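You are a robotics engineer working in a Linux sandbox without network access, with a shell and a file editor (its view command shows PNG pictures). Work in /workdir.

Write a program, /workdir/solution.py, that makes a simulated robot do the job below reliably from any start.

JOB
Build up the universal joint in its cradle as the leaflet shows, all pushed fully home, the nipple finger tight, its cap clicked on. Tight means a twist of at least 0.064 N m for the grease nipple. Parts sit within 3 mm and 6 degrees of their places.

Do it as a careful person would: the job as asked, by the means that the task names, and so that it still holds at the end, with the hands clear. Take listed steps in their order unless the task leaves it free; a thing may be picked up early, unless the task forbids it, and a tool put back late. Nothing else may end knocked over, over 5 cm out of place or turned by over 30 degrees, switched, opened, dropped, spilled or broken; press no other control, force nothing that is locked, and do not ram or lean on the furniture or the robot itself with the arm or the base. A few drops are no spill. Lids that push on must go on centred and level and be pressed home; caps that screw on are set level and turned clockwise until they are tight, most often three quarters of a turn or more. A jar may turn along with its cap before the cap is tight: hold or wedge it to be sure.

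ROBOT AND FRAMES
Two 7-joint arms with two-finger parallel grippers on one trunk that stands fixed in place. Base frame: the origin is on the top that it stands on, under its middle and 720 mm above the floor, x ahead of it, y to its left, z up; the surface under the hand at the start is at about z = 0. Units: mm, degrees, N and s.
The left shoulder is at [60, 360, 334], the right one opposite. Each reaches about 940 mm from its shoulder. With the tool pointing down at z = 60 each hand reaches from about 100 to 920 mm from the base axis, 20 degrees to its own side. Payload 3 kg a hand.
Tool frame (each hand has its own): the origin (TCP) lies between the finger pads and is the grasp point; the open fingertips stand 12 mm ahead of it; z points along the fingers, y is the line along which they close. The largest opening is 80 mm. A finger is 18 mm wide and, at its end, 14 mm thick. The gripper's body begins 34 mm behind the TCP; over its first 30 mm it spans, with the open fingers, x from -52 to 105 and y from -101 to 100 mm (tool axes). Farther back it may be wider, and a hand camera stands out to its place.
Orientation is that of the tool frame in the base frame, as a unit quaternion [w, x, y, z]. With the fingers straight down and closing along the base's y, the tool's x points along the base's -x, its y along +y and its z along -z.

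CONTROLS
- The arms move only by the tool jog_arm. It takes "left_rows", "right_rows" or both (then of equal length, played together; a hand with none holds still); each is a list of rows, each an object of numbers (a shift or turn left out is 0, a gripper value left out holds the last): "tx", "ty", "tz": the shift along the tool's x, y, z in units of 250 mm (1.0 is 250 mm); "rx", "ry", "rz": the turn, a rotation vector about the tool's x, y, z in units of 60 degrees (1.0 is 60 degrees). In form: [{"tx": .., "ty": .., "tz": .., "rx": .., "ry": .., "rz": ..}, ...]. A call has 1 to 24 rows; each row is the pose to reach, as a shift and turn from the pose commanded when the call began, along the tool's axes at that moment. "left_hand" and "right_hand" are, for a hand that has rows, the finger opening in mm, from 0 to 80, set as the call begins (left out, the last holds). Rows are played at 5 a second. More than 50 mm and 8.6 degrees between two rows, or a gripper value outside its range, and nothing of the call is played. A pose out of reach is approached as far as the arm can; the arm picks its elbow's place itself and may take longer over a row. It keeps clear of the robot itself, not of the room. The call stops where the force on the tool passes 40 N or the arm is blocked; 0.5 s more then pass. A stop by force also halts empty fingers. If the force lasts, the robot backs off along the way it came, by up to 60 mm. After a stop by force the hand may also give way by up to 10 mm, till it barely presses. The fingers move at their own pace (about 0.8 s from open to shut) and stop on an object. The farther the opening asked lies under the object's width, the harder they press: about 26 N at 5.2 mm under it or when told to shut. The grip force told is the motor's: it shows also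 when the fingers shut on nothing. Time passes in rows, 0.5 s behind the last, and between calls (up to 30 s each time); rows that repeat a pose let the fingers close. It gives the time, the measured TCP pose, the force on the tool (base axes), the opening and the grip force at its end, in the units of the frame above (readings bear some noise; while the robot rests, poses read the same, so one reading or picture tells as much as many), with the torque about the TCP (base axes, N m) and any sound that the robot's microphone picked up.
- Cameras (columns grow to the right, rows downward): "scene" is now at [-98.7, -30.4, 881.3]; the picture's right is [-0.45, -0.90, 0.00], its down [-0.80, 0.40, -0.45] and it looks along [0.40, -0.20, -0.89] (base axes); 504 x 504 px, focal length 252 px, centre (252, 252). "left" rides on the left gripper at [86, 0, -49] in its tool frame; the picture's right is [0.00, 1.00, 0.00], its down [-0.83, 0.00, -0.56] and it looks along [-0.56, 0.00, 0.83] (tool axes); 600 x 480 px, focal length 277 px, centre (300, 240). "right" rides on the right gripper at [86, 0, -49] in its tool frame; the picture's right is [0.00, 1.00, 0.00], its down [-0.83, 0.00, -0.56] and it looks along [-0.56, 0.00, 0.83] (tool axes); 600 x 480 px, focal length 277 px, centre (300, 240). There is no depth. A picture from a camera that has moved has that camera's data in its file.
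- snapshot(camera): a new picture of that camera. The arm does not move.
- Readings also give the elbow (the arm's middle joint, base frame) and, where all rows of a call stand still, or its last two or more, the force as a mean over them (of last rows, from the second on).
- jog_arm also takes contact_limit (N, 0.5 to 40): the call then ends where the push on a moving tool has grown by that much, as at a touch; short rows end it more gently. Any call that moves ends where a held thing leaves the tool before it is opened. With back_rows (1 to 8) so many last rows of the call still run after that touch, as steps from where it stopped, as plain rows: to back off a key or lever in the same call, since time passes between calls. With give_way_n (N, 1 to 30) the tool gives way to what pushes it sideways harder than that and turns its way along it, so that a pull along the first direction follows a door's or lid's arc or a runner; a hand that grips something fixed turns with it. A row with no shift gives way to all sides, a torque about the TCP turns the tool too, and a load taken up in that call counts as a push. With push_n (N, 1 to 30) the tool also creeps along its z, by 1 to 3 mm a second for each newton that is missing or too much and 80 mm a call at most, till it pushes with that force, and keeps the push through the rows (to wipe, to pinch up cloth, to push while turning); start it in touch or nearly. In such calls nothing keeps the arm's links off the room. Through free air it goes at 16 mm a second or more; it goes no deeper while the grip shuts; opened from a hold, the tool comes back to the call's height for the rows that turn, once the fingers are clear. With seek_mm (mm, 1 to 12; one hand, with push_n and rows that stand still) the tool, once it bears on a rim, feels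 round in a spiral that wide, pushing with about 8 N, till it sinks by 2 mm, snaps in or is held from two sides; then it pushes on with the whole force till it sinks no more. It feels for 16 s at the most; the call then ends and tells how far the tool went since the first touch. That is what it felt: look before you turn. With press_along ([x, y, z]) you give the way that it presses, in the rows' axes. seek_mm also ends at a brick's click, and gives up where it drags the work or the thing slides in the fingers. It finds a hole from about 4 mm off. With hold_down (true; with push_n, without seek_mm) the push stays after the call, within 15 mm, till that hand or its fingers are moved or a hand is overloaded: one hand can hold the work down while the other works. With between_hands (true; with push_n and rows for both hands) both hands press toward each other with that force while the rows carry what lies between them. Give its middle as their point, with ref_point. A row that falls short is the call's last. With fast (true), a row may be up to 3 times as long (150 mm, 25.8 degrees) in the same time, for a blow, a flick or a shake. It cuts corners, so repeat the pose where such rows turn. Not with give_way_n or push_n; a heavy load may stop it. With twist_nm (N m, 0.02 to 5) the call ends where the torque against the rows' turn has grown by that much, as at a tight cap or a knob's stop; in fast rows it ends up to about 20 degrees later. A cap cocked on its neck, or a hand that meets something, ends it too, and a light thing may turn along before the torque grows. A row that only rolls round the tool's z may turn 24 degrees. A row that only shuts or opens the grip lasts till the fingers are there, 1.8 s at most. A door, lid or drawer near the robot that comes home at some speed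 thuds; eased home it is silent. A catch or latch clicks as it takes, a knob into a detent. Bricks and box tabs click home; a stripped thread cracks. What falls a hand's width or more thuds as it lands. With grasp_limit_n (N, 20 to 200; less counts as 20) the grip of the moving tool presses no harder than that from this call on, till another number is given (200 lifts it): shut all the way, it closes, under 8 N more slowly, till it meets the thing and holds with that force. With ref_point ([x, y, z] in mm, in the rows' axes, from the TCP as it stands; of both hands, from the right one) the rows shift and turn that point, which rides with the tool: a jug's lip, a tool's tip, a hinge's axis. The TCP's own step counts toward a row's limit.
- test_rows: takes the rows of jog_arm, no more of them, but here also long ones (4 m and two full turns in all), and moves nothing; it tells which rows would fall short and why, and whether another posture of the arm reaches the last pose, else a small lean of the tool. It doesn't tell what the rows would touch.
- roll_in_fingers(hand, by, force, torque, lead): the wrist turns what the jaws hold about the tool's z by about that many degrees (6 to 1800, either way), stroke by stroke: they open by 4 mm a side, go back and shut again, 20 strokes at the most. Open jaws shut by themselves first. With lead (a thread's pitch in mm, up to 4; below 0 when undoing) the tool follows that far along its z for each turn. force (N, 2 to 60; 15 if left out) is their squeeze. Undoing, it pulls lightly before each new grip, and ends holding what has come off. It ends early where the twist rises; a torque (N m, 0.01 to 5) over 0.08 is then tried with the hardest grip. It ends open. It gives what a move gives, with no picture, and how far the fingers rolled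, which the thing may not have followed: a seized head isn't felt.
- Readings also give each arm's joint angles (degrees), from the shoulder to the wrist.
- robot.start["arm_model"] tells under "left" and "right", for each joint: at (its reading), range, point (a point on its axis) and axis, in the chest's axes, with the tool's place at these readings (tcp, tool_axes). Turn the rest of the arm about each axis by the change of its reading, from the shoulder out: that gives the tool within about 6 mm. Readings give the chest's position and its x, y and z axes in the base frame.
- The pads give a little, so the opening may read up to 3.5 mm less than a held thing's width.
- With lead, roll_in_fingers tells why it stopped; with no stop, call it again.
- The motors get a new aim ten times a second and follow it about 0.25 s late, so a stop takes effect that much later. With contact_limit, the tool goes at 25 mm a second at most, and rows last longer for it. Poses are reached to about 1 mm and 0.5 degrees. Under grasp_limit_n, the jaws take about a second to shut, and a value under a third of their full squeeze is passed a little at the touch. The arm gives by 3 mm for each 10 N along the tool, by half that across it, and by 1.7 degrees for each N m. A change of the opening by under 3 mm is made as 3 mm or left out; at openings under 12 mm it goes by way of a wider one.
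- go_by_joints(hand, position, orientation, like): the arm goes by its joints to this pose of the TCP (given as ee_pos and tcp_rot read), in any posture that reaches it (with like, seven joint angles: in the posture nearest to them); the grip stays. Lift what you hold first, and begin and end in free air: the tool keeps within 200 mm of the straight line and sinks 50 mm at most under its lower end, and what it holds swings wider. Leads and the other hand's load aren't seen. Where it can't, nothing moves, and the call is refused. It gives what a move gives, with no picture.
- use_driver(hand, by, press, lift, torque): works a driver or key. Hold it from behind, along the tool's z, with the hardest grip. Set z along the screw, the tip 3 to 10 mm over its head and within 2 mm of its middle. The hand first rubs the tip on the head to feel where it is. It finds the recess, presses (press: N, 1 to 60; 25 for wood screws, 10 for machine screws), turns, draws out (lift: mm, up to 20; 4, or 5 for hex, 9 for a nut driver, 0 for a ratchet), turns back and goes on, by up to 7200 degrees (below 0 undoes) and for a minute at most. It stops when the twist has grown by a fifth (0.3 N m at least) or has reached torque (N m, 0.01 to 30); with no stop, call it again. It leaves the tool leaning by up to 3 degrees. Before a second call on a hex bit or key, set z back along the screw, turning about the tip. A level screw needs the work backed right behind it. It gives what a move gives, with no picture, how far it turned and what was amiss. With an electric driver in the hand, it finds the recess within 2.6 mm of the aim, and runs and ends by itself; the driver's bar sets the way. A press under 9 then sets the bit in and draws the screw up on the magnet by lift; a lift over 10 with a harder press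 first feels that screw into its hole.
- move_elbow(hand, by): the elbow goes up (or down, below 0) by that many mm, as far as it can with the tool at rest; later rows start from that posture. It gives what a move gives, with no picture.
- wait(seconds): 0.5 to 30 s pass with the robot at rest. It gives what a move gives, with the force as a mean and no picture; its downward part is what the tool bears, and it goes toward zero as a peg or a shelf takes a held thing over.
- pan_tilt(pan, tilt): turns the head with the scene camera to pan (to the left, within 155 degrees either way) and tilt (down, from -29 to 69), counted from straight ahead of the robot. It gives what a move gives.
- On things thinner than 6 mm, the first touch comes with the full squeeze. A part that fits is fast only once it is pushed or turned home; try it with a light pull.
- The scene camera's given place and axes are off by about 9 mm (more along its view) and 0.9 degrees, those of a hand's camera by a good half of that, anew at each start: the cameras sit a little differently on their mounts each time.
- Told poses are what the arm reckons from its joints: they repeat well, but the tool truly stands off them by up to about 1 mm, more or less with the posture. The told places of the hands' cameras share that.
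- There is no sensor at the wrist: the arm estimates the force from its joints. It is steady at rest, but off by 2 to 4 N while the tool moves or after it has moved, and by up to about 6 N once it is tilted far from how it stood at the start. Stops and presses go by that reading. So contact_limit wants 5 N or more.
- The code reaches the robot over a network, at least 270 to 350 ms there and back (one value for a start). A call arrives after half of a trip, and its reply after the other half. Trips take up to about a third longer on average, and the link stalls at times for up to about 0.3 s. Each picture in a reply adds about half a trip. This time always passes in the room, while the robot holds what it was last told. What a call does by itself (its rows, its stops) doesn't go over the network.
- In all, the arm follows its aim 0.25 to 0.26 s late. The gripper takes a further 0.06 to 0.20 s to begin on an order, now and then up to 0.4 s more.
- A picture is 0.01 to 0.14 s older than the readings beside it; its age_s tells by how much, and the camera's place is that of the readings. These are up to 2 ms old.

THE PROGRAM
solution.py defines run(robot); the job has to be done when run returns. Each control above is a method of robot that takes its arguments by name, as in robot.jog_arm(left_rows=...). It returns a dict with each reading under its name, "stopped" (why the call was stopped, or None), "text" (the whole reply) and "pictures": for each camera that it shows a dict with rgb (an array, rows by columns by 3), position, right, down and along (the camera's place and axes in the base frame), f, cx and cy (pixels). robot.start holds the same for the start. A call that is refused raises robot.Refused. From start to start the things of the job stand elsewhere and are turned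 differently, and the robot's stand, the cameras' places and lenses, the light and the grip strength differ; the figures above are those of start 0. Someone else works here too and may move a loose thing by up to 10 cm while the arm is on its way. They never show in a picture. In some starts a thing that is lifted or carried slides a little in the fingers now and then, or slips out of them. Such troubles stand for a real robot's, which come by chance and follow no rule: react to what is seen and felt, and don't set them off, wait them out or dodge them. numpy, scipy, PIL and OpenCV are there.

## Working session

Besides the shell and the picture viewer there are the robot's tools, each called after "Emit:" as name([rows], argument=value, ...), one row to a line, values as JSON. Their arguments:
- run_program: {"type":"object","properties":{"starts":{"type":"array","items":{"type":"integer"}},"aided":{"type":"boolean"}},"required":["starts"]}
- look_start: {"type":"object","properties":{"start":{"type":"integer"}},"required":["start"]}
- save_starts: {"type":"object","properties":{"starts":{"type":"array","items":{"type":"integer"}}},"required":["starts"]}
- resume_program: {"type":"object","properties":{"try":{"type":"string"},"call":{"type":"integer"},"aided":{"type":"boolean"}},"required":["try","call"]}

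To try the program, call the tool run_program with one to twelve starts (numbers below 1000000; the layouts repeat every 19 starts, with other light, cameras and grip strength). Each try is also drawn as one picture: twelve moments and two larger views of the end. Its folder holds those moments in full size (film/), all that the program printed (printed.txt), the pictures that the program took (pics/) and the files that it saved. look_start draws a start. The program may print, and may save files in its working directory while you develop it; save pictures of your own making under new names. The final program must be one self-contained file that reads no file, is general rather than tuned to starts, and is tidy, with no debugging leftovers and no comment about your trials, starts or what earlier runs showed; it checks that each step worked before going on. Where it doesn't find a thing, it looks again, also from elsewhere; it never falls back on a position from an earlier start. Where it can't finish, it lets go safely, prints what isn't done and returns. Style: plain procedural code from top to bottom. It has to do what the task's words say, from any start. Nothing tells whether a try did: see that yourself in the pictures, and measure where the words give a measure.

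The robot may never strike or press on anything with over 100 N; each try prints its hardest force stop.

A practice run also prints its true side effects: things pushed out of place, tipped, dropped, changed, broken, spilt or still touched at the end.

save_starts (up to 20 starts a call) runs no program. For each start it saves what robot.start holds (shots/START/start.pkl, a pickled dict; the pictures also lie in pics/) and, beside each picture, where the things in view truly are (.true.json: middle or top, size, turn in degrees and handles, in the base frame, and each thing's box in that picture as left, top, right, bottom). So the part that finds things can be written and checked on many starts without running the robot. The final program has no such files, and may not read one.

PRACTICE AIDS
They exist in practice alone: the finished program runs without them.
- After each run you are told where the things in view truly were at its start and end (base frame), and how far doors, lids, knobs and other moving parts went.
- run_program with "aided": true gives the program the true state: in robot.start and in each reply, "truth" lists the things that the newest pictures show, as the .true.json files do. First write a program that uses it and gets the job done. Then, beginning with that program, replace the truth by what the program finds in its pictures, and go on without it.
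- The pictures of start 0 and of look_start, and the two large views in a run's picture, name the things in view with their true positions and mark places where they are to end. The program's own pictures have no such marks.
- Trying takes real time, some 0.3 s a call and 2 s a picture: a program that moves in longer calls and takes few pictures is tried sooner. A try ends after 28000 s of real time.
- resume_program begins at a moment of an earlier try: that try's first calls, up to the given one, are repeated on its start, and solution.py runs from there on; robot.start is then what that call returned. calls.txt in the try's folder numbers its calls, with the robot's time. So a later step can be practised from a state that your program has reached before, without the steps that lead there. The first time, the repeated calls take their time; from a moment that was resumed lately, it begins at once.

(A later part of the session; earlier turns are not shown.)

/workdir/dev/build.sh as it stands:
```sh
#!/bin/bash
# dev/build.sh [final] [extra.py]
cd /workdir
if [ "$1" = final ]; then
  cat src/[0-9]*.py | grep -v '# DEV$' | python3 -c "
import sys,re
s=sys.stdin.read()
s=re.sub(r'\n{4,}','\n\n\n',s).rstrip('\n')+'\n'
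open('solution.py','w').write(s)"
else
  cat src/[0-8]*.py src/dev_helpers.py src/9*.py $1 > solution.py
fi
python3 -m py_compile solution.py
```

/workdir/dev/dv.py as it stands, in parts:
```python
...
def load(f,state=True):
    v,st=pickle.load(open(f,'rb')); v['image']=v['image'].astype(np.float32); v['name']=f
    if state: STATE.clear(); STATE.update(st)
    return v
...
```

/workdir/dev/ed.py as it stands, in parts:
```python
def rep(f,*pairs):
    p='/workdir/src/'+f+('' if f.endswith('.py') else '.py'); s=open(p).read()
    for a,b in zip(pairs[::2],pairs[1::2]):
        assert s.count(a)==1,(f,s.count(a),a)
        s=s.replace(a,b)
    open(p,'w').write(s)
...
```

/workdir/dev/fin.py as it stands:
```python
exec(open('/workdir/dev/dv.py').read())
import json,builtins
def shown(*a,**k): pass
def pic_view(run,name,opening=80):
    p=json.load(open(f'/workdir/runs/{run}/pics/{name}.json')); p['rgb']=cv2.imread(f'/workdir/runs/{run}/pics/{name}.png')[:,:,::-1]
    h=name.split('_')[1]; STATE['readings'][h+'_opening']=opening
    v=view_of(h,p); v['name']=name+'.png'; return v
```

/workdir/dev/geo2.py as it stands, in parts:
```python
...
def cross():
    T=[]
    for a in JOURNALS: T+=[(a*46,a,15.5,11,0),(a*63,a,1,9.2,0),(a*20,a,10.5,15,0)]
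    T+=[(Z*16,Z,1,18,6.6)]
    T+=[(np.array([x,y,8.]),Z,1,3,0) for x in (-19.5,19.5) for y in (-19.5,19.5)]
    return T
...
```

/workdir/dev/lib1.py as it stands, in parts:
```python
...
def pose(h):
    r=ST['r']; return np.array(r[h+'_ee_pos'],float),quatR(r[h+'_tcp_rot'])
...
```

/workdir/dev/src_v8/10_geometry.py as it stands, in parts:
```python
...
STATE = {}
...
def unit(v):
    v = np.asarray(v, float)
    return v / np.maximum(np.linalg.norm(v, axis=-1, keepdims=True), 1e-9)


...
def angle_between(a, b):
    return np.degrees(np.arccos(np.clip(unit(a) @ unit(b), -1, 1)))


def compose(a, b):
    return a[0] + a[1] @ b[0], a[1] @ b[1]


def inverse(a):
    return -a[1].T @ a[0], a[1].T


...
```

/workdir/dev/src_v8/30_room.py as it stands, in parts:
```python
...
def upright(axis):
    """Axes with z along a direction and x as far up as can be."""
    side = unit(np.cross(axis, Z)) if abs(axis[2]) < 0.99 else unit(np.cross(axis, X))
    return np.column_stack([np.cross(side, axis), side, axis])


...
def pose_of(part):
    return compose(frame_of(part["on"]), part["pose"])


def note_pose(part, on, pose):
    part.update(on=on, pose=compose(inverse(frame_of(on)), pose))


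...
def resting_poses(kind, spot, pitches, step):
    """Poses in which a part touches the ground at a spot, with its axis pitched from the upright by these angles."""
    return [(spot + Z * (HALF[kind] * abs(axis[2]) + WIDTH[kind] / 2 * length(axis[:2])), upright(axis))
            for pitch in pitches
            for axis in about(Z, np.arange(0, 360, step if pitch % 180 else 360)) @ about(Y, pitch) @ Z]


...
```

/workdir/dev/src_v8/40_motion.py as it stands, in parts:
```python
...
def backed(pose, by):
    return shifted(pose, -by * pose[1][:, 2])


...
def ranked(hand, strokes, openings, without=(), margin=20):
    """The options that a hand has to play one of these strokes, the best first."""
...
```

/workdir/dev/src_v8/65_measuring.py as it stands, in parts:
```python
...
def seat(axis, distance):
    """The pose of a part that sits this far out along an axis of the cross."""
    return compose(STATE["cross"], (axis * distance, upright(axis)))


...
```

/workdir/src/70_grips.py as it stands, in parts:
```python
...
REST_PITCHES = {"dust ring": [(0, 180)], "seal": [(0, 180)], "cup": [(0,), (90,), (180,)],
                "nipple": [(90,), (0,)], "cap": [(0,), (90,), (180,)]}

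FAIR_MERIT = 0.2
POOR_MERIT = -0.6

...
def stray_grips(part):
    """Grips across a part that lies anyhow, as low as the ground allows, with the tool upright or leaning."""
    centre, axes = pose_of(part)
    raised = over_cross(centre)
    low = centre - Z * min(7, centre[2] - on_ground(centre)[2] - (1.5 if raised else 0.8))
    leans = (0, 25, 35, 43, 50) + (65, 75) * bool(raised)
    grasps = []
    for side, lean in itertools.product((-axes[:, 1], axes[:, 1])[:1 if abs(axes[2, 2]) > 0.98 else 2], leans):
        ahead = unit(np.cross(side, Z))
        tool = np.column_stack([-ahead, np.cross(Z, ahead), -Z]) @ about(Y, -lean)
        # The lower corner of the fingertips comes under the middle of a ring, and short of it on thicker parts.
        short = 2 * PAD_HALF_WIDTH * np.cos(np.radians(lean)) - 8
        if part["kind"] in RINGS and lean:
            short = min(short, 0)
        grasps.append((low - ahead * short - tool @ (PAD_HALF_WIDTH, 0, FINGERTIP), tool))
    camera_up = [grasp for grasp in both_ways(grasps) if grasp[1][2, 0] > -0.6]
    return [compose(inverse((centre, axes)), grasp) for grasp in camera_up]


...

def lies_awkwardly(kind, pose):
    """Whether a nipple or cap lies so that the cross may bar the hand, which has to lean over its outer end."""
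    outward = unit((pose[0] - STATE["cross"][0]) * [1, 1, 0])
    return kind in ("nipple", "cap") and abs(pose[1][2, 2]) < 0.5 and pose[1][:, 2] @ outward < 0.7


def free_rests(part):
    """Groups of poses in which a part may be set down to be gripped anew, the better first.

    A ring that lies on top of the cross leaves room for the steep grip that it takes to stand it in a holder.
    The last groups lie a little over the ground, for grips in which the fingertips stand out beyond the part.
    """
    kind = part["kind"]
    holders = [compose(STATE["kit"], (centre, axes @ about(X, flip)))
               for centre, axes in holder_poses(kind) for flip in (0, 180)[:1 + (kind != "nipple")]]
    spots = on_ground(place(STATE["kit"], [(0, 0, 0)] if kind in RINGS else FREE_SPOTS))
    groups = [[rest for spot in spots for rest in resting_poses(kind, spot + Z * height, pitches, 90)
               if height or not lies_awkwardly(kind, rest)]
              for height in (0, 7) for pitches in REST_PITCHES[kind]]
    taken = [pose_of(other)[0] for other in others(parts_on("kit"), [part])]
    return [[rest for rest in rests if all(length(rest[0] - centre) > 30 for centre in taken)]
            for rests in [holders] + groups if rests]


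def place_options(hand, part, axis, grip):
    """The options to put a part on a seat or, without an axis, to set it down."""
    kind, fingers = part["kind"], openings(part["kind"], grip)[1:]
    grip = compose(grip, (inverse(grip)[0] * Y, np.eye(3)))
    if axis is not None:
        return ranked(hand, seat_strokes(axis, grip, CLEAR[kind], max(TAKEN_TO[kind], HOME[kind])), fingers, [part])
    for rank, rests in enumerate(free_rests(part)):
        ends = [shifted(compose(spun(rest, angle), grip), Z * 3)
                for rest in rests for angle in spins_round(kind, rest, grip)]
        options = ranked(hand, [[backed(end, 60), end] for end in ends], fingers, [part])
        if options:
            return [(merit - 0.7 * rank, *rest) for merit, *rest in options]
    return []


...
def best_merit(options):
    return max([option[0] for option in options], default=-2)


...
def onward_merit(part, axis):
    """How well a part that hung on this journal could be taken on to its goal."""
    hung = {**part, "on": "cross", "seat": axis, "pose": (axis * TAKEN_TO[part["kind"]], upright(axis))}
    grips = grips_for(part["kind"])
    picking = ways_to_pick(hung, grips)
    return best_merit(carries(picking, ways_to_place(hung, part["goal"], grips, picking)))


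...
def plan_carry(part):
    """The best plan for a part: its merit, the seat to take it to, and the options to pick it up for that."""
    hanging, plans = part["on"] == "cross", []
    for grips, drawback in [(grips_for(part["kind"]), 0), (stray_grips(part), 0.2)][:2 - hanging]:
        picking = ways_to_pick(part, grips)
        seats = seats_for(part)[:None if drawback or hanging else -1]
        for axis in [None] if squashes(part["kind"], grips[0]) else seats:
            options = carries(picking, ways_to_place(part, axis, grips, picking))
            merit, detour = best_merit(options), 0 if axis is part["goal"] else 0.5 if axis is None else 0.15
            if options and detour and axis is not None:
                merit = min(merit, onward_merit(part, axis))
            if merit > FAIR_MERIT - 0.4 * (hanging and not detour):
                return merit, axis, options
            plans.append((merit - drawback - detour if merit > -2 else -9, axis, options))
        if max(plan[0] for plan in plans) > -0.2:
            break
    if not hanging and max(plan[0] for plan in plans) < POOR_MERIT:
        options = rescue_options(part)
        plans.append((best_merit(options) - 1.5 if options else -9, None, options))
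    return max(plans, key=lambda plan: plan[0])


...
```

```bash
cd /workdir; cp -r src dev/src_v9; cat dev/ed.py; cat > dev/e.py <<'EOF'
exec(open('/workdir/dev/ed.py').read())
rep('70_grips','''def lies_awkwardly(kind, pose):
    """Whether a nipple or cap lies so that the cross may bar the hand, which has to lean over its outer end."""
    outward = unit((pose[0] - STATE["cross"][0]) * [1, 1, 0])
    return kind in ("nipple", "cap") and abs(pose[1][2, 2]) < 0.5 and pose[1][:, 2] @ outward < 0.7
''','''def awkwardness(kind, pose):
    """The merit that a lying nipple or cap loses as its outer end, over which the hand leans, points at the cross."""
    outward = unit((pose[0] - STATE["cross"][0]) * [1, 1, 0])
    lying = kind in SMALL_PARTS and abs(pose[1][2, 2]) < 0.5
    return lying * angle_between(pose[1][:, 2], outward) / 220
''')
rep('70_grips','''    The last groups lie a little over the ground, for grips in which the fingertips stand out beyond the part.
''','''    Every other group lies a little over the ground, for grips in which the fingertips stand out beyond the part.
''')
rep('70_grips','''    groups = [[rest for spot in spots for rest in resting_poses(kind, spot + Z * height, pitches, 90)
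               if height or not lies_awkwardly(kind, rest)]
              for height in (0, 7) for pitches in REST_PITCHES[kind]]
''','''    step = 30 if kind in SMALL_PARTS else 90
    groups = [[rest for spot in spots for rest in resting_poses(kind, spot + Z * height, pitches, step)]
              for pitches in REST_PITCHES[kind] for height in (0, 7)]
''')
rep('70_grips','''        options = ranked(hand, [[backed(end, 60), end] for end in ends], fingers, [part])
        if options:
            return [(merit - 0.7 * rank, *rest) for merit, *rest in options]
''','''        options = [(merit - 0.7 * rank - awkwardness(kind, compose(stroke[1], inverse(grip))), hand, stroke, posture)
                   for merit, _, stroke, posture in ranked(hand, [[backed(end, 60), end] for end in ends], fingers, [part])]
        if options:
            return sorted(options, key=lambda option: -option[0])
''')
rep('70_grips','''        options = [(merit - 0.7 * rank - awkwardness(kind, compose(stroke[1], inverse(grip))), hand, stroke, posture)
                   for merit, _, stroke, posture in ranked(hand, [[backed(end, 60), end] for end in ends], fingers, [part])]
''','''        strokes = [[backed(end, 60), end] for end in ends]
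        options = [(merit - 0.7 * rank - awkwardness(kind, compose(stroke[1], inverse(grip))), hand, stroke, posture)
                   for merit, _, stroke, posture in ranked(hand, strokes, fingers, [part])]
''')
rep('70_grips','''                merit = min(merit, onward_merit(part, axis))
''','''                merit = min(merit, onward_merit(part, axis))
            if options and axis is None and part["kind"] in SMALL_PARTS:
                # Even a poor way to set it down turns it a step further, so only a poor way to pick it up counts.
                merit = max(merit, min(best_merit(sum(picking.values(), [])), FAIR_MERIT))
''')
rep('70_grips','''FAIR_MERIT = 0.2
''','''SMALL_PARTS = ("nipple", "cap")
FAIR_MERIT = 0.2
''')
EOF
python3 dev/e.py; dev/build.sh; grep -n '"nipple", "cap"\|"cap", "nipple"' src/*.py; grep -n "def angle_between" -A4 src/*.py
cat > dev/t_far4.py <<'EOF'
exec(open('/workdir/dev/fin.py').read())
load('/workdir/runs/048_start4021/v021.pkl'); STATE['tried']=[]
nip,cap=STATE['parts'][-2:]
P=builtins.print
def chain(tag,part):
  for k in range(4):
    t=time.time(); m,axis,o=plan_carry(part)
    P(tag,k,round(m,2),axis,len(o),round(best_merit(o),2),round(time.time()-t),flush=True)
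    if not o or axis is not None: return
    _,hand,stroke,_=max(o,key=lambda x:x[0]); grip=compose(inverse(pose_of(part)),stroke[1])
    p=place_options(hand,part,None,grip)
    if not p: return
    r=compose(p[0][2][1],inverse(grip)); P('    ->',round(p[0][0],2),r[0].round(),r[1][:,2].round(2),flush=True)
    note_pose(part,'kit',(np.array([*r[0][:2],22.4 if abs(r[1][2,2])<.5 or part is cap else r[0][2]-3]),upright(r[1][:,2])))
if sys.argv[1]=='0':
    note_pose(nip,'kit',(np.array([440,-255,22.6]),upright(unit([-1,0.2,0])))); chain('inward nipple',nip)
    note_pose(nip,'cross',seat(Z,23)); nip.update(seat=Z,home=True); cap['goal']=Z
    note_pose(cap,'kit',(np.array((445,-256,22),float),upright(unit((-.94,-.34,0))))); chain('inward',cap)
else:
    note_pose(nip,'cross',seat(Z,23)); nip.update(seat=Z,home=True); cap['goal']=Z
    for tag,c,a in [('down',(438,-255,22),(0,0,-1)),('side',(438,-261,22),(-.63,.78,0))]:
        note_pose(cap,'kit',(np.array(c,float),upright(unit(a)))); chain(tag,cap)
EOF
(timeout 170 python3 dev/t_far4.py 0 > /tmp/f0.txt 2>&1 &) ; timeout 170 python3 dev/t_far4.py 1 > /tmp/f1.txt 2>&1; sleep 5; cat /tmp/f0.txt /tmp/f1.txt
```

```text
def rep(f,*pairs):
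    p='/workdir/src/'+f+('' if f.endswith('.py') else '.py'); s=open(p).read()
    for a,b in zip(pairs[::2],pairs[1::2]):
        assert s.count(a)==1,(f,s.count(a),a)
        s=s.replace(a,b)
    open(p,'w').write(s)
def cut(f,start,end,new):
    p='/workdir/src/'+f+('' if f.endswith('.py') else '.py'); s=open(p).read()
    assert s.count(start)==1,(f,s.count(start),start)
    i=s.index(start); j=s.index(end,i+1) if end else len(s)
    open(p,'w').write(s[:i]+new+s[j:])
src/55_models.py:35:COLOURFUL = ("dust ring", "seal", "nipple", "cap")
src/70_grips.py:19:SMALL_PARTS = ("nipple", "cap")
src/10_geometry.py:48:def angle_between(a, b):
src/10_geometry.py-49-    return np.degrees(np.arccos(np.clip(unit(a) @ unit(b), -1, 1)))
src/10_geometry.py-50-
src/10_geometry.py-51-
src/10_geometry.py-52-def compose(a, b):
inward nipple 0 -0.5 None 24 -0.53 1
    -> -0.54 [ 259. -100.   26.] [ 0. -1.  0.]
inward nipple 1 -0.5 None 24 -0.5 2
    -> -0.54 [ 259. -100.   26.] [-0. -1.  0.]
inward nipple 2 -0.5 None 24 -0.5 2
    -> -0.54 [ 259. -100.   26.] [-0. -1.  0.]
inward nipple 3 -0.5 None 24 -0.5 2
    -> -0.54 [ 259. -100.   26.] [-0. -1.  0.]
inward 0 -0.5 None 24 -1.37 4
    -> -1.24 [ 259. -100.   25.] [-0. -1.  0.]
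inward 1 -0.5 None 24 -1.33 4
    -> -1.24 [ 259. -100.   25.] [-0. -1.  0.]
inward 2 -0.5 None 24 -1.33 4
    -> -1.24 [ 259. -100.   25.] [-0. -1.  0.]
inward 3 -0.5 None 24 -1.33 4
    -> -1.24 [ 259. -100.   25.] [-0. -1.  0.]
down 0 -0.5 None 111 -2.22 8
    -> -1.99 [ 439. -255.   25.] [ 0. -0. -1.]
down 1 -0.5 None 114 -2.22 8
    -> -1.99 [ 439. -255.   25.] [ 0. -0. -1.]
down 2 -0.5 None 114 -2.22 8
    -> -1.99 [ 439. -255.   25.] [ 0.  0. -1.]
down 3 -0.5 None 114 -2.22 8
    -> -1.99 [ 439. -255.   25.] [ 0.  0. -1.]
side 0 -0.5 None 27 -1.39 4
    -> -1.24 [ 259. -100.   25.] [-0. -1.  0.]
side 1 -0.5 None 24 -1.33 4
    -> -1.24 [ 259. -100.   25.] [-0. -1.  0.]
side 2 -0.5 None 24 -1.33 4
    -> -1.24 [ 259. -100.   25.] [-0. -1.  0.]
side 3 -0.5 None 24 -1.33 4
    -> -1.24 [ 259. -100.   25.] [-0. -1.  0.]
```

```bash
cd /workdir; cat > dev/e.py <<'EOF'
exec(open('/workdir/dev/ed.py').read())
rep('70_grips','''    """Grips across a part that lies anyhow, as low as the ground allows, with the tool upright or leaning."""
''','''    """Grips across a part that lies anyhow, as low as the ground allows, with the tool upright or leaning.

    A lying nipple or cap may also be held end to end, which lets the hand turn it round beside the cross.
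    """
''')
rep('70_grips','''    grasps = []
    for side, lean in itertools.product((-axes[:, 1], axes[:, 1])[:1 if abs(axes[2, 2]) > 0.98 else 2], leans):
''','''    ways = list(itertools.product((-axes[:, 1], axes[:, 1])[:1 if abs(axes[2, 2]) > 0.98 else 2], leans))
    if awkwardness(part["kind"], (centre, axes)) > 0.2:
        ways.append((axes[:, 2], 0))
    grasps = []
    for side, lean in ways:
''')
EOF
python3 dev/e.py; dev/build.sh; grep -n "def width_in" -A8 src/*.py; grep -n "def is_pinch" -A5 src/*.py
sed -i "s/for tag,c,a in \[('down',(438,-255,22),(0,0,-1)),/for tag,c,a in [('side2',(433,-109,22),(.63,-.78,0)),/" dev/t_far4.py
(timeout 120 python3 dev/t_far4.py 0 > /tmp/f0.txt 2>&1 &) ; timeout 120 python3 dev/t_far4.py 1 > /tmp/f1.txt 2>&1; sleep 8; cat /tmp/f0.txt /tmp/f1.txt
```

```text
src/30_room.py:77:def width_in(kind, grip):
src/30_room.py-78-    return 2 * HALF[kind] if is_pinch(grip) else WIDTH[kind]
src/30_room.py-79-
src/30_room.py-80-
src/30_room.py-81-def parts_on(*names):
src/30_room.py-82-    return [part for part in STATE["parts"] if part["on"] in names]
src/30_room.py-83-
src/30_room.py-84-
src/30_room.py-85-def others(parts, without):
src/30_room.py:72:def is_pinch(grip):
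src/30_room.py-73-    """Whether the fingers close along the axis of the part."""
src/30_room.py-74-    return abs(grip[1][2, 1]) > 0.7
src/30_room.py-75-
src/30_room.py-76-
src/30_room.py-77-def width_in(kind, grip):
inward nipple 0 -0.5 None 24 -0.53 1
    -> -0.54 [ 259. -100.   26.] [ 0. -1.  0.]
inward nipple 1 -0.5 None 24 -0.5 2
    -> -0.54 [ 259. -100.   26.] [-0. -1.  0.]
inward nipple 2 -0.5 None 24 -0.5 1
    -> -0.54 [ 259. -100.   26.] [-0. -1.  0.]
inward nipple 3 -0.5 None 24 -0.5 2
    -> -0.54 [ 259. -100.   26.] [-0. -1.  0.]
inward 0 -0.5 None 30 -0.87 5
    -> -0.78 [ 439. -255.   25.] [-0. -1.  0.]
inward 1 0.63 [0. 0. 1.] 6 0.63 1
side2 0 -0.5 None 6 -0.83 2
    -> -0.78 [ 439. -255.   25.] [-0. -1.  0.]
side2 1 0.63 [0. 0. 1.] 6 0.63 1
side 0 -0.5 None 27 -1.39 4
    -> -1.24 [ 259. -100.   25.] [-0. -1.  0.]
side 1 -0.5 None 24 -1.33 4
    -> -1.24 [ 259. -100.   25.] [-0. -1.  0.]
side 2 -0.5 None 24 -1.33 3
    -> -1.24 [ 259. -100.   25.] [-0. -1.  0.]
side 3 -0.5 None 24 -1.33 3
    -> -1.24 [ 259. -100.   25.] [-0. -1.  0.]
```

```bash
cd /workdir; cat > dev/e.py <<'EOF'
exec(open('/workdir/dev/ed.py').read())
rep('70_grips','''    ways = list(itertools.product((-axes[:, 1], axes[:, 1])[:1 if abs(axes[2, 2]) > 0.98 else 2], leans))
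    if awkwardness(part["kind"], (centre, axes)) > 0.2:
        ways.append((axes[:, 2], 0))
    grasps = []
    for side, lean in ways:
''','''    sides = [-axes[:, 1], axes[:, 1]][:1 if abs(axes[2, 2]) > 0.98 else 2]
    if awkwardness(part["kind"], (centre, axes)) > 0.2:
        sides += [-axes[:, 2], axes[:, 2]]
    grasps = []
    for side, lean in itertools.product(sides, leans):
''')
EOF
python3 dev/e.py; dev/build.sh
(timeout 120 python3 dev/t_far4.py 0 > /tmp/f0.txt 2>&1 &) ; timeout 120 python3 dev/t_far4.py 1 > /tmp/f1.txt 2>&1; sleep 8; cat /tmp/f0.txt /tmp/f1.txt; cat dev/mock_all.sh
```

```text
inward nipple 0 -0.5 None 24 -0.53 1
    -> -0.54 [ 259. -100.   26.] [ 0. -1.  0.]
inward nipple 1 -0.5 None 33 -0.21 3
    -> -0.21 [ 439. -125.   26.] [ 0.87 -0.5   0.  ]
inward nipple 2 0.7 [0. 0. 1.] 12 0.7 1
inward 0 -0.5 None 162 -0.69 22
    -> -0.68 [ 439. -255.   25.] [-0. -1.  0.]
inward 1 0.63 [0. 0. 1.] 6 0.63 2
side2 0 -0.5 None 192 -0.65 23
    -> -0.68 [ 439. -255.   25.] [-0. -1.  0.]
side2 1 0.63 [0. 0. 1.] 6 0.63 2
side 0 -0.5 None 27 -1.39 4
    -> -1.24 [ 259. -100.   25.] [-0. -1.  0.]
side 1 -0.5 None 48 -0.89 10
    -> -0.73 [ 439. -255.   25.] [-0. -1.  0.]
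side 2 0.63 [0. 0. 1.] 6 0.63 2
#!/bin/bash
cd /workdir
one(){ python3 dev/mock.py $@ > /tmp/mock_$1_$2.txt 2>&1; echo "layout $@: $(grep -a '   plan' /tmp/mock_$1_$2.txt | awk '{printf "%s%s ",($2=="None"?"D":""),$NF}') | $(grep -ac '^STEP' /tmp/mock_$1_$2.txt) steps; $(tail -3 /tmp/mock_$1_$2.txt | tr '\n' ' ' | cut -c1-110)"; }
(one 0 0 142 -248; one 50 0 -149 -131; one 0 -50 -14 -88; one 0 -150 0 79) & (one 50 -50 75 -114; one 0 -100 60 26; one 50 -100 67 -38); wait
```

```bash
cd /workdir; head -12 dev/mock.py; cat dev/build.sh; timeout 280 dev/mock_all.sh
```

```text
# mock.py dx dy [capx capy] : runs the planning with a kinematic stand-in and no pictures
import sys,pickle,glob,time,os
for f in sorted(glob.glob('/workdir/src/[0-8]*.py'))+['/workdir/src/dev_helpers.py','/workdir/src/90_run.py']: exec(compile(open(f).read(),f,'exec'))
np.set_printoptions(precision=2,suppress=True,linewidth=200)
A=[float(a) for a in sys.argv[1:] if a!='v']; VERBOSE[0]='v' in sys.argv
KIT=(np.array([280.+A[0],-186.2+A[1],94.2]),np.eye(3)); CAP=np.array(A[2:4] or [67,-38.])
class Mock:
    class Refused(Exception): pass
    def __init__(s):
        s.start=pickle.load(open('/workdir/shots/0/start.pkl','rb')); s.t=0; s.cpu=time.process_time(); s.think=0; s.hold=0
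        s.q={h:np.array(s.start[h+'_joint angles']) for h in HANDS}; s.op={h:80. for h in HANDS}; s.cmd={}
    def reply(s,dt,**k):
#!/bin/bash
# dev/build.sh [final] [extra.py]
cd /workdir
if [ "$1" = final ]; then
  cat src/[0-9]*.py | grep -v '# DEV$' | python3 -c "
import sys,re
s=sys.stdin.read()
s=re.sub(r'\n{4,}','\n\n\n',s).rstrip('\n')+'\n'
open('solution.py','w').write(s)"
else
  cat src/[0-8]*.py src/dev_helpers.py src/9*.py $1 > solution.py
fi
python3 -m py_compile solution.py
layout 50 -50 75 -114: 1.07 1.16 1.15 1.15 1.14 1.26 1.27 1.27 1.0 0.29 0.98 0.81 1.03 1.07  | 38 steps; The universal joint is built up. END 817.6 calls 287 think 62.965472008000035 hold 237.64351106799845 pics 92 
layout 0 0 142 -248: 1.08 1.18 1.16 1.17 1.15 1.09 1.23 1.28 0.41 0.53 0.41 0.81 1.26 0.92  | 38 steps; The universal joint is built up. END 821.4 calls 283 think 72.87005130299998 hold 240.53145627490073 pics 92 
layout 0 -100 60 26: 1.06 1.16 1.16 1.15 1.14 1.27 1.28 1.27 0.76 0.88 0.28 0.81 0.88 0.95  | 38 steps; The universal joint is built up. END 849.9 calls 301 think 60.80702656399999 hold 237.57490595189176 pics 96 
layout 50 0 -149 -131: 1.08 1.17 1.21 1.15 1.14 1.17 1.3 1.27 1.1 0.94 0.86 0.8 1.13 0.16  | 38 steps; The universal joint is built up. END 854.3 calls 304 think 69.99055025300004 hold 236.43497770887313 pics 92 
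layout 50 -100 67 -38: 1.06 1.16 1.15 1.14 1.12 1.26 1.26 1.25 0.61 0.46 0.95 0.85 0.94 0.94  | 38 steps; The universal joint is built up. END 843.5 calls 307 think 59.594375442000015 hold 238.70075448721298 pics 92 
layout 0 -50 -14 -88: 1.07 1.16 1.16 1.17 1.16 1.27 1.3 1.25 -0.19 1.13 0.6 0.41 0.65 1.12 -0.04  | 40 steps; The universal joint is built up. END 930.5 calls 329 think 97.43436767300005 hold 257.5586759304881 pics 96 
```

```bash
cd /workdir; sleep 20; tail -4 /tmp/mock_0_-150.txt; grep -ac '^STEP' /tmp/mock_0_-150.txt; pkill -f mock.py; dev/build.sh final; awk 'length>120{print FILENAME": "FNR": "length}' solution.py; grep -n "DEV\|truth\|open(\|pickle" solution.py; wc solution.py; python3 -m pyflakes solution.py 2>&1 | head; grep -n "print(" solution.py; diff dev/final_v8.py solution.py; cp solution.py dev/final_v10.py; cp -r src dev/src_v10
```

```text
0
  2079  13158 100682 solution.py
python3.13: No module named pyflakes
424:            print(f"The {part['kind']} has slipped out of the fingers.")
2077:        print(f"Not finished: {trouble}. Still to be fitted: {undone}.")
2079:        print("The universal joint is built up.")
918c918,921
<         view[colour] = (view["image"] @ np.float32(TINTS[colour]) / (view["image"].sum(axis=-1) + 30))[..., None]
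---
>         image = view["image"]
>         if colour == "red":  # Glare turns a seal pink, so its white is taken out.
>             image = image - 1.4 * np.maximum(image.min(axis=-1, keepdims=True) - 80, 0)
>         view[colour] = (image @ np.float32(TINTS[colour]) / (image.sum(axis=-1) + 30))[..., None]
1262,1264c1265,1270
<     rough = [search_pose(bare, tubes, resting_poses(kind, ground, [pitch], 15),
<                          grid((18, 18, 4), (3, 3, 4)) + Z * 4, blur=2.0, kind=kind) for pitch in PITCHES[kind]]
<     for pose, _ in sorted(rough, key=lambda found: -found[1])[:3]:
---
>     groups = [resting_poses(kind, ground, [pitch], 15) for pitch in PITCHES[kind]]
>     if kind == "cap":  # On its side it has much the same outline after a quarter turn, so both ways are followed up.
>         groups[1:2] = [groups[1][k:k + 6] + groups[1][k + 12:k + 18] for k in (0, 6)]
>     rough = [search_pose(bare, tubes, poses, grid((18, 18, 4), (3, 3, 4)) + Z * 4, blur=2.0, kind=kind)
>              for poses in groups]
>     for pose, _ in sorted(rough, key=lambda found: -found[1])[:3 + (kind == "cap")]:
1293c1299
<     targets = [(guess + outward * out + np.cross(Z, outward) * side, 190) for out, side in ((0, -70), (80, 0), (0, 70))]
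---
>     views = []
1295c1301,1303
<     views = [] if over_cross(guess) and kind == "cup" else look_from_above(robot, HANDS, targets, [80] * 3)
---
>     for reach, distance in () if over_cross(guess) and kind == "cup" else ((80, 190), (-60, 190), (-60, 260)):
>         stops = [guess + outward * out + np.cross(Z, outward) * side for out, side in ((0, -70), (reach, 0), (0, 70))]
>         views = views or look_from_above(robot, HANDS, [(stop, distance) for stop in stops], [80] * 3)
1298a1307,1311
>     if kind == "nipple" and quality > 0.45:
>         likeness, cap_pose = measure_loose(views, "cap", pose[0])
>         if likeness > quality + 0.09 and length(cap_pose[0] - pose[0]) < 10:
>             note_pose(STATE["parts"][-1], "kit", cap_pose)
>             return 0, None
1354c1367
< ENGAGED = {"dust ring": 58.7, "seal": 58.7, "cup": 66.0, "nipple": 29.0, "cap": 37.0}
---
> ENGAGED = {"dust ring": 58.7, "seal": 58.7, "cup": 66.0, "nipple": 29.8, "cap": 37.0}
1359c1372
<                 "nipple": [(0,), (90,)], "cap": [(0,), (90,), (180,)]}
---
>                 "nipple": [(90,), (0,)], "cap": [(0,), (90,), (180,)]}
1360a1374
> SMALL_PARTS = ("nipple", "cap")
1409c1423,1426
<     """Grips across a part that lies anyhow, as low as the ground allows, with the tool upright or leaning."""
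---
>     """Grips across a part that lies anyhow, as low as the ground allows, with the tool upright or leaning.
> 
>     A lying nipple or cap may also be held end to end, which lets the hand turn it round beside the cross.
>     """
1413a1431,1433
>     sides = [-axes[:, 1], axes[:, 1]][:1 if abs(axes[2, 2]) > 0.98 else 2]
>     if awkwardness(part["kind"], (centre, axes)) > 0.2:
>         sides += [-axes[:, 2], axes[:, 2]]
1415c1435
<     for side, lean in itertools.product((-axes[:, 1], axes[:, 1])[:1 if abs(axes[2, 2]) > 0.98 else 2], leans):
---
>     for side, lean in itertools.product(sides, leans):
1480a1501,1507
> def awkwardness(kind, pose):
>     """The merit that a lying nipple or cap loses as its outer end, over which the hand leans, points at the cross."""
>     outward = unit((pose[0] - STATE["cross"][0]) * [1, 1, 0])
>     lying = kind in SMALL_PARTS and abs(pose[1][2, 2]) < 0.5
>     return lying * angle_between(pose[1][:, 2], outward) / 220
> 
> 
1485c1512
<     The last groups lie a little over the ground, for grips in which the fingertips stand out beyond the part.
---
>     Every other group lies a little over the ground, for grips in which the fingertips stand out beyond the part.
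1491,1492c1518,1520
<     groups = [[rest for spot in spots for rest in resting_poses(kind, spot + Z * height, pitches, 90)]
<               for height in (0, 7) for pitches in REST_PITCHES[kind]]
---
>     step = 30 if kind in SMALL_PARTS else 90
>     groups = [[rest for spot in spots for rest in resting_poses(kind, spot + Z * height, pitches, step)]
>               for pitches in REST_PITCHES[kind] for height in (0, 7)]
1495c1523
<             for rests in [holders] + groups]
---
>             for rests in [holders] + groups if rests]
1507c1535,1537
<         options = ranked(hand, [[backed(end, 60), end] for end in ends], fingers, [part])
---
>         strokes = [[backed(end, 60), end] for end in ends]
>         options = [(merit - 0.7 * rank - awkwardness(kind, compose(stroke[1], inverse(grip))), hand, stroke, posture)
>                    for merit, _, stroke, posture in ranked(hand, strokes, fingers, [part])]
1509c1539
<             return [(merit - 0.7 * rank, *rest) for merit, *rest in options]
---
>             return sorted(options, key=lambda option: -option[0])
1628a1659,1661
>             if options and axis is None and part["kind"] in SMALL_PARTS:
>                 # Even a poor way to set it down turns it a step further, so only a poor way to pick it up counts.
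>                 merit = max(merit, min(best_merit(sum(picking.values(), [])), FAIR_MERIT))
1754c1787
<     """Moves a held part in along its seat. Rings, and cups that would not go on, feel their way over the end.
---
>     """Moves a held part in along its seat. Rings, and cups or nipples that would not go on, feel their way.
1764,1765c1797,1799
<     if kind in RINGS or kind == "cup" and part["misses"]:
<         near, over = (seating_pose(part, JOURNAL_END + HALF[kind] + by) for by in (0.5, -10))
---
>     if kind in RINGS or kind != "cap" and part["misses"]:
>         touch, span = (CROSS_TOP, (2, -4.5)) if kind == "nipple" else (JOURNAL_END, (0.5, -10))
>         near, over = (seating_pose(part, touch + HALF[kind] + by) for by in span)
1823c1857,1858
<     leeway = 0.8 * (kind == "nipple" and part["misses"] > 0)  # It drops only 2 mm into its hole.
---
>     # The nipple drops only 2 mm into its hole, which is hard to tell. Once it has felt for the hole, it is let go.
>     leeway = 2.2 * (kind == "nipple" and part["misses"] > 0)
```

Emit:
run_program(starts=[5019,5021,5023,5025,5028,5030,5031,5032,5033,5034])

```text
start 5019: the program ran to its end; ended at 1062 s after 436 calls; force stops 1, the hardest at 40 N; side effects: none; picture: runs/049_start5019/film.png
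truly, at the start (base frame, mm): 
truly, at the end (base frame, mm): dust ring middle [330.0, -152.0, 94.0], turned 0.0 degrees; rubber seal middle [330.0, -147.0, 94.0], turned 0.0 degrees; needle cup middle [274.0, -185.0, 94.0], turned 90.0 degrees; dust ring middle [329.0, -219.0, 94.0], turned 180.0 degrees; rubber seal middle [369.0, -186.0, 94.0], turned -90.0 degrees; needle cup middle [385.0, -186.0, 94.0], turned -91.0 degrees; dust ring middle [363.0, -186.0, 94.0], turned -90.0 degrees; rubber seal middle [329.0, -225.0, 94.0], turned 180.0 degrees; needle cup middle [330.0, -130.0, 94.0], turned 0.0 degrees; dust ring middle [296.0, -185.0, 94.0], turned 90.0 degrees; rubber seal middle [291.0, -185.0, 94.0], turned 90.0 degrees; needle cup middle [329.0, -241.0, 94.0], turned 179.0 degrees; grease nipple middle [330.0, -186.0, 117.0], turned 122.0 degrees; dust cap middle [330.0, -186.0, 127.0], turned 163.0 degrees; wing nut middle [350.0, 341.0, 157.0], turned -90.0 degrees; copper washer middle [350.0, 341.0, 143.0], turned -90.0 degrees
The cap has slipped out of the fingers.
The universal joint is built up.

start 5021: the program ran to its end; ended at 1127 s after 449 calls; force stops 0; side effects: none; picture: runs/049_start5021/film.png
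truly, at the start (base frame, mm): 
truly, at the end (base frame, mm): dust ring middle [281.0, -152.0, 94.0], turned -1.0 degrees; rubber seal middle [281.0, -147.0, 94.0], turned 178.0 degrees; needle cup middle [281.0, -130.0, 94.0], turned -2.0 degrees; dust ring middle [314.0, -187.0, 94.0], turned -91.0 degrees; rubber seal middle [319.0, -187.0, 94.0], turned -91.0 degrees; needle cup middle [336.0, -187.0, 94.0], turned -92.0 degrees; dust ring middle [279.0, -220.0, 94.0], turned -1.0 degrees; rubber seal middle [241.0, -185.0, 94.0], turned 89.0 degrees; needle cup middle [224.0, -185.0, 94.0], turned 89.0 degrees; dust ring middle [247.0, -185.0, 94.0], turned 89.0 degrees; rubber seal middle [279.0, -225.0, 94.0], turned 179.0 degrees; needle cup middle [279.0, -242.0, 94.0], turned 179.0 degrees; grease nipple middle [280.0, -186.0, 117.0], turned 59.0 degrees; dust cap middle [280.0, -186.0, 127.0], turned -175.0 degrees; wing nut middle [300.0, 341.0, 157.0], turned -90.0 degrees; copper washer middle [300.0, 341.0, 143.0], turned -90.0 degrees
The dust ring has slipped out of the fingers.
The seal has slipped out of the fingers.
The universal joint is built up.

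start 5023: the program ran to its end; ended at 985 s after 408 calls; force stops 0; side effects: none; picture: runs/049_start5023/film.png
truly, at the start (base frame, mm): 
truly, at the end (base frame, mm): dust ring middle [330.0, -153.0, 94.0], turned -1.0 degrees; rubber seal middle [369.0, -187.0, 94.0], turned -91.0 degrees; needle cup middle [274.0, -185.0, 94.0], turned 89.0 degrees; dust ring middle [329.0, -220.0, 94.0], turned 179.0 degrees; rubber seal middle [331.0, -147.0, 94.0], turned -1.0 degrees; needle cup middle [386.0, -187.0, 94.0], turned -91.0 degrees; dust ring middle [363.0, -187.0, 94.0], turned -91.0 degrees; rubber seal middle [329.0, -225.0, 94.0], turned 179.0 degrees; needle cup middle [329.0, -242.0, 94.0], turned 179.0 degrees; dust ring middle [296.0, -186.0, 94.0], turned 89.0 degrees; rubber seal middle [291.0, -185.0, 94.0], turned 89.0 degrees; needle cup middle [331.0, -131.0, 94.0], turned -1.0 degrees; grease nipple middle [330.0, -186.0, 117.0], turned 120.0 degrees; dust cap middle [330.0, -186.0, 127.0], turned -138.0 degrees; wing nut middle [350.0, 341.0, 157.0], turned -90.0 degrees; copper washer middle [350.0, 341.0, 143.0], turned -90.0 degrees
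The universal joint is built up.

start 5025: the program ran to its end; ended at 957 s after 399 calls; force stops 0; side effects: none; picture: runs/049_start5025/film.png
truly, at the start (base frame, mm): needle cup middle [265.0, -385.0, 34.0], turned -90.0 degrees; dust ring middle [313.0, -87.0, 33.0], turned -90.0 degrees; rubber seal middle [313.0, -7.0, 33.0], turned -90.0 degrees; needle cup middle [265.0, -465.0, 34.0], turned -90.0 degrees; dust ring middle [371.0, -87.0, 33.0], turned -90.0 degrees; rubber seal middle [371.0, -7.0, 33.0], turned -90.0 degrees; needle cup middle [350.0, -385.0, 34.0], turned -90.0 degrees; dust ring middle [429.0, -87.0, 33.0], turned -90.0 degrees; rubber seal middle [429.0, -8.0, 33.0], turned -90.0 degrees; needle cup middle [350.0, -465.0, 34.0], turned -90.0 degrees; grease nipple middle [435.0, -386.0, 33.0], turned -90.0 degrees; dust cap middle [405.0, -350.0, 22.0], turned 155.0 degrees; new filter element middle [420.0, 116.0, 50.0], turned -90.0 degrees; lorry joint cross middle [330.0, -236.0, 94.0], turned -90.0 degrees; pebble middle [650.0, -77.0, 5.0], turned 53.0 degrees; pebble middle [655.0, -16.0, 4.0], turned -71.0 degrees
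truly, at the end (base frame, mm): dust ring middle [330.0, -203.0, 94.0], turned 0.0 degrees; rubber seal middle [330.0, -197.0, 94.0], turned 0.0 degrees; needle cup middle [274.0, -236.0, 94.0], turned 90.0 degrees; dust ring middle [363.0, -236.0, 94.0], turned -90.0 degrees; rubber seal middle [369.0, -236.0, 94.0], turned -90.0 degrees; needle cup middle [330.0, -181.0, 94.0], turned 0.0 degrees; dust ring middle [330.0, -270.0, 94.0], turned 180.0 degrees; rubber seal middle [291.0, -236.0, 94.0], turned 90.0 degrees; needle cup middle [385.0, -236.0, 94.0], turned -90.0 degrees; dust ring middle [296.0, -236.0, 94.0], turned 90.0 degrees; rubber seal middle [330.0, -275.0, 94.0], turned 180.0 degrees; needle cup middle [330.0, -292.0, 94.0], turned 180.0 degrees; dust cap middle [330.0, -236.0, 127.0], turned -177.0 degrees; wing nut middle [350.0, 291.0, 157.0], turned -90.0 degrees; copper washer middle [350.0, 291.0, 143.0], turned -90.0 degrees; filter cover middle [350.0, 291.0, 106.0], turned -90.0 degrees
The universal joint is built up.

start 5028: the program ran to its end; ended at 940 s after 398 calls; force stops 0; side effects: none; picture: runs/049_start5028/film.png
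truly, at the start (base frame, mm): dust ring middle [255.0, -37.0, 33.0], turned -90.0 degrees; rubber seal middle [255.0, 43.0, 33.0], turned -90.0 degrees; needle cup middle [265.0, -335.0, 34.0], turned -90.0 degrees; dust ring middle [313.0, -37.0, 33.0], turned -90.0 degrees; rubber seal middle [313.0, 43.0, 33.0], turned -90.0 degrees; needle cup middle [265.0, -415.0, 34.0], turned -90.0 degrees; dust ring middle [371.0, -37.0, 33.0], turned -90.0 degrees; rubber seal middle [371.0, 43.0, 33.0], turned -90.0 degrees; needle cup middle [350.0, -335.0, 34.0], turned -90.0 degrees; dust ring middle [429.0, -37.0, 33.0], turned -90.0 degrees; rubber seal middle [429.0, 42.0, 33.0], turned -90.0 degrees; needle cup middle [350.0, -415.0, 34.0], turned -90.0 degrees; grease nipple middle [435.0, -336.0, 33.0], turned -90.0 degrees; dust cap middle [452.0, -298.0, 22.0], turned 74.0 degrees; lorry joint cross middle [330.0, -186.0, 94.0], turned -90.0 degrees; pebble middle [650.0, -27.0, 5.0], turned 53.0 degrees
truly, at the end (base frame, mm): dust ring middle [331.0, -153.0, 94.0], turned -1.0 degrees; rubber seal middle [369.0, -187.0, 94.0], turned -91.0 degrees; needle cup middle [274.0, -185.0, 94.0], turned 89.0 degrees; dust ring middle [329.0, -220.0, 94.0], turned 179.0 degrees; rubber seal middle [331.0, -147.0, 94.0], turned -1.0 degrees; needle cup middle [386.0, -187.0, 94.0], turned -92.0 degrees; dust ring middle [363.0, -187.0, 94.0], turned -91.0 degrees; rubber seal middle [329.0, -225.0, 94.0], turned 179.0 degrees; needle cup middle [331.0, -131.0, 94.0], turned -1.0 degrees; dust ring middle [296.0, -185.0, 94.0], turned 89.0 degrees; rubber seal middle [291.0, -185.0, 94.0], turned 89.0 degrees; needle cup middle [329.0, -242.0, 94.0], turned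 179.0 degrees; grease nipple middle [330.0, -186.0, 117.0], turned -180.0 degrees; dust cap middle [330.0, -186.0, 127.0], turned 73.0 degrees; wing nut middle [350.0, 341.0, 157.0], turned -90.0 degrees; copper washer middle [350.0, 341.0, 143.0], turned -90.0 degrees
The universal joint is built up.

start 5030: the program ran to its end; ended at 926 s after 396 calls; force stops 0; side effects: none; picture: runs/049_start5030/film.png
truly, at the start (base frame, mm): 
truly, at the end (base frame, mm): dust ring middle [329.0, -152.0, 94.0], turned 0.0 degrees; rubber seal middle [330.0, -146.0, 94.0], turned 0.0 degrees; needle cup middle [274.0, -186.0, 94.0], turned 90.0 degrees; dust ring middle [329.0, -219.0, 94.0], turned 180.0 degrees; rubber seal middle [368.0, -186.0, 94.0], turned -90.0 degrees; needle cup middle [385.0, -186.0, 94.0], turned -90.0 degrees; dust ring middle [363.0, -185.0, 94.0], turned -90.0 degrees; rubber seal middle [329.0, -225.0, 94.0], turned 180.0 degrees; needle cup middle [329.0, -130.0, 94.0], turned 0.0 degrees; dust ring middle [296.0, -185.0, 94.0], turned 90.0 degrees; rubber seal middle [290.0, -185.0, 94.0], turned 90.0 degrees; needle cup middle [329.0, -241.0, 94.0], turned 180.0 degrees; grease nipple middle [329.0, -186.0, 117.0], turned 180.0 degrees; dust cap middle [329.0, -186.0, 127.0], turned 98.0 degrees; wing nut middle [350.0, 341.0, 157.0], turned -90.0 degrees; copper washer middle [350.0, 341.0, 143.0], turned -90.0 degrees
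The universal joint is built up.

start 5031: the program ran to its end; ended at 956 s after 404 calls; force stops 0; side effects: none; picture: runs/049_start5031/film.png
truly, at the start (base frame, mm): dust ring middle [255.0, -137.0, 33.0], turned -90.0 degrees; needle cup middle [265.0, -435.0, 34.0], turned -90.0 degrees; dust ring middle [313.0, -137.0, 33.0], turned -90.0 degrees; rubber seal middle [313.0, -57.0, 33.0], turned -90.0 degrees; needle cup middle [265.0, -515.0, 34.0], turned -90.0 degrees; dust ring middle [371.0, -137.0, 33.0], turned -90.0 degrees; rubber seal middle [371.0, -57.0, 33.0], turned -90.0 degrees; needle cup middle [350.0, -435.0, 34.0], turned -90.0 degrees; dust ring middle [429.0, -137.0, 33.0], turned -90.0 degrees; rubber seal middle [429.0, -57.0, 33.0], turned -90.0 degrees; needle cup middle [350.0, -515.0, 34.0], turned -90.0 degrees; grease nipple middle [435.0, -436.0, 33.0], turned -90.0 degrees; dust cap middle [397.0, -324.0, 22.0], turned -99.0 degrees; lorry joint cross middle [330.0, -286.0, 94.0], turned -90.0 degrees; leaflet middle [819.0, -60.0, 133.0], turned -80.0 degrees; pebble middle [655.0, -66.0, 4.0], turned -71.0 degrees
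truly, at the end (base frame, mm): dust ring middle [331.0, -253.0, 94.0], turned -1.0 degrees; rubber seal middle [331.0, -248.0, 94.0], turned -1.0 degrees; needle cup middle [275.0, -286.0, 94.0], turned 89.0 degrees; dust ring middle [364.0, -287.0, 94.0], turned -91.0 degrees; rubber seal middle [369.0, -287.0, 94.0], turned -91.0 degrees; needle cup middle [331.0, -231.0, 94.0], turned -1.0 degrees; dust ring middle [297.0, -286.0, 94.0], turned 89.0 degrees; rubber seal middle [330.0, -326.0, 94.0], turned 179.0 degrees; needle cup middle [386.0, -287.0, 94.0], turned -91.0 degrees; dust ring middle [330.0, -320.0, 94.0], turned 179.0 degrees; rubber seal middle [291.0, -286.0, 94.0], turned 89.0 degrees; needle cup middle [329.0, -342.0, 94.0], turned 179.0 degrees; grease nipple middle [330.0, -287.0, 117.0], turned 154.0 degrees; dust cap middle [330.0, -287.0, 127.0], turned -70.0 degrees; wing nut middle [350.0, 241.0, 157.0], turned -90.0 degrees; copper washer middle [350.0, 241.0, 143.0], turned -90.0 degrees
The universal joint is built up.

start 5032: the program ran to its end; ended at 895 s after 383 calls; force stops 0; side effects: none; picture: runs/049_start5032/film.png
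truly, at the start (base frame, mm): 
truly, at the end (base frame, mm): dust ring middle [280.0, -153.0, 94.0], turned -1.0 degrees; rubber seal middle [280.0, -148.0, 94.0], turned -1.0 degrees; needle cup middle [280.0, -131.0, 94.0], turned -1.0 degrees; dust ring middle [313.0, -187.0, 94.0], turned -91.0 degrees; rubber seal middle [319.0, -187.0, 94.0], turned -91.0 degrees; needle cup middle [335.0, -187.0, 94.0], turned -91.0 degrees; dust ring middle [279.0, -220.0, 94.0], turned 179.0 degrees; rubber seal middle [279.0, -226.0, 94.0], turned 179.0 degrees; needle cup middle [224.0, -186.0, 94.0], turned 89.0 degrees; dust ring middle [246.0, -186.0, 94.0], turned 89.0 degrees; rubber seal middle [241.0, -186.0, 94.0], turned 89.0 degrees; needle cup middle [279.0, -242.0, 94.0], turned 179.0 degrees; grease nipple middle [280.0, -187.0, 117.0], turned 59.0 degrees; dust cap middle [280.0, -187.0, 127.0], turned -79.0 degrees; wing nut middle [300.0, 341.0, 157.0], turned -90.0 degrees; copper washer middle [300.0, 341.0, 143.0], turned -90.0 degrees
The universal joint is built up.

start 5033: the program ran to its end; ended at 926 s after 402 calls; force stops 0; side effects: none; picture: runs/049_start5033/film.png
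truly, at the start (base frame, mm): 
truly, at the end (base frame, mm): dust ring middle [330.0, -202.0, 94.0], turned -1.0 degrees; rubber seal middle [330.0, -197.0, 94.0], turned -1.0 degrees; needle cup middle [274.0, -235.0, 94.0], turned 89.0 degrees; dust ring middle [363.0, -236.0, 94.0], turned -91.0 degrees; rubber seal middle [369.0, -236.0, 94.0], turned -91.0 degrees; needle cup middle [331.0, -180.0, 94.0], turned -1.0 degrees; dust ring middle [330.0, -269.0, 94.0], turned 179.0 degrees; rubber seal middle [291.0, -235.0, 94.0], turned 89.0 degrees; needle cup middle [385.0, -236.0, 94.0], turned -91.0 degrees; dust ring middle [296.0, -235.0, 94.0], turned 89.0 degrees; rubber seal middle [329.0, -275.0, 94.0], turned 179.0 degrees; needle cup middle [329.0, -291.0, 94.0], turned 179.0 degrees; grease nipple middle [330.0, -236.0, 117.0], turned 120.0 degrees; dust cap middle [330.0, -236.0, 127.0], turned 32.0 degrees; wing nut middle [350.0, 291.0, 157.0], turned -90.0 degrees; copper washer middle [350.0, 291.0, 143.0], turned -90.0 degrees
The universal joint is built up.

start 5034: the program ran to its end; ended at 910 s after 383 calls; force stops 0; side effects: none; picture: runs/049_start5034/film.png
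truly, at the start (base frame, mm): 
truly, at the end (base frame, mm): dust ring middle [330.0, -153.0, 94.0], turned -1.0 degrees; rubber seal middle [330.0, -147.0, 94.0], turned -1.0 degrees; needle cup middle [274.0, -185.0, 94.0], turned 89.0 degrees; dust ring middle [329.0, -220.0, 94.0], turned 179.0 degrees; rubber seal middle [369.0, -187.0, 94.0], turned -91.0 degrees; needle cup middle [385.0, -187.0, 94.0], turned -92.0 degrees; dust ring middle [363.0, -187.0, 94.0], turned -91.0 degrees; rubber seal middle [329.0, -225.0, 94.0], turned 179.0 degrees; needle cup middle [329.0, -242.0, 94.0], turned 179.0 degrees; dust ring middle [296.0, -186.0, 94.0], turned 89.0 degrees; rubber seal middle [291.0, -186.0, 94.0], turned 89.0 degrees; needle cup middle [330.0, -130.0, 94.0], turned -1.0 degrees; grease nipple middle [330.0, -186.0, 117.0], turned 128.0 degrees; dust cap middle [330.0, -186.0, 127.0], turned -134.0 degrees; wing nut middle [350.0, 341.0, 157.0], turned -90.0 degrees; copper washer middle [350.0, 341.0, 143.0], turned -90.0 degrees
The universal joint is built up.
```

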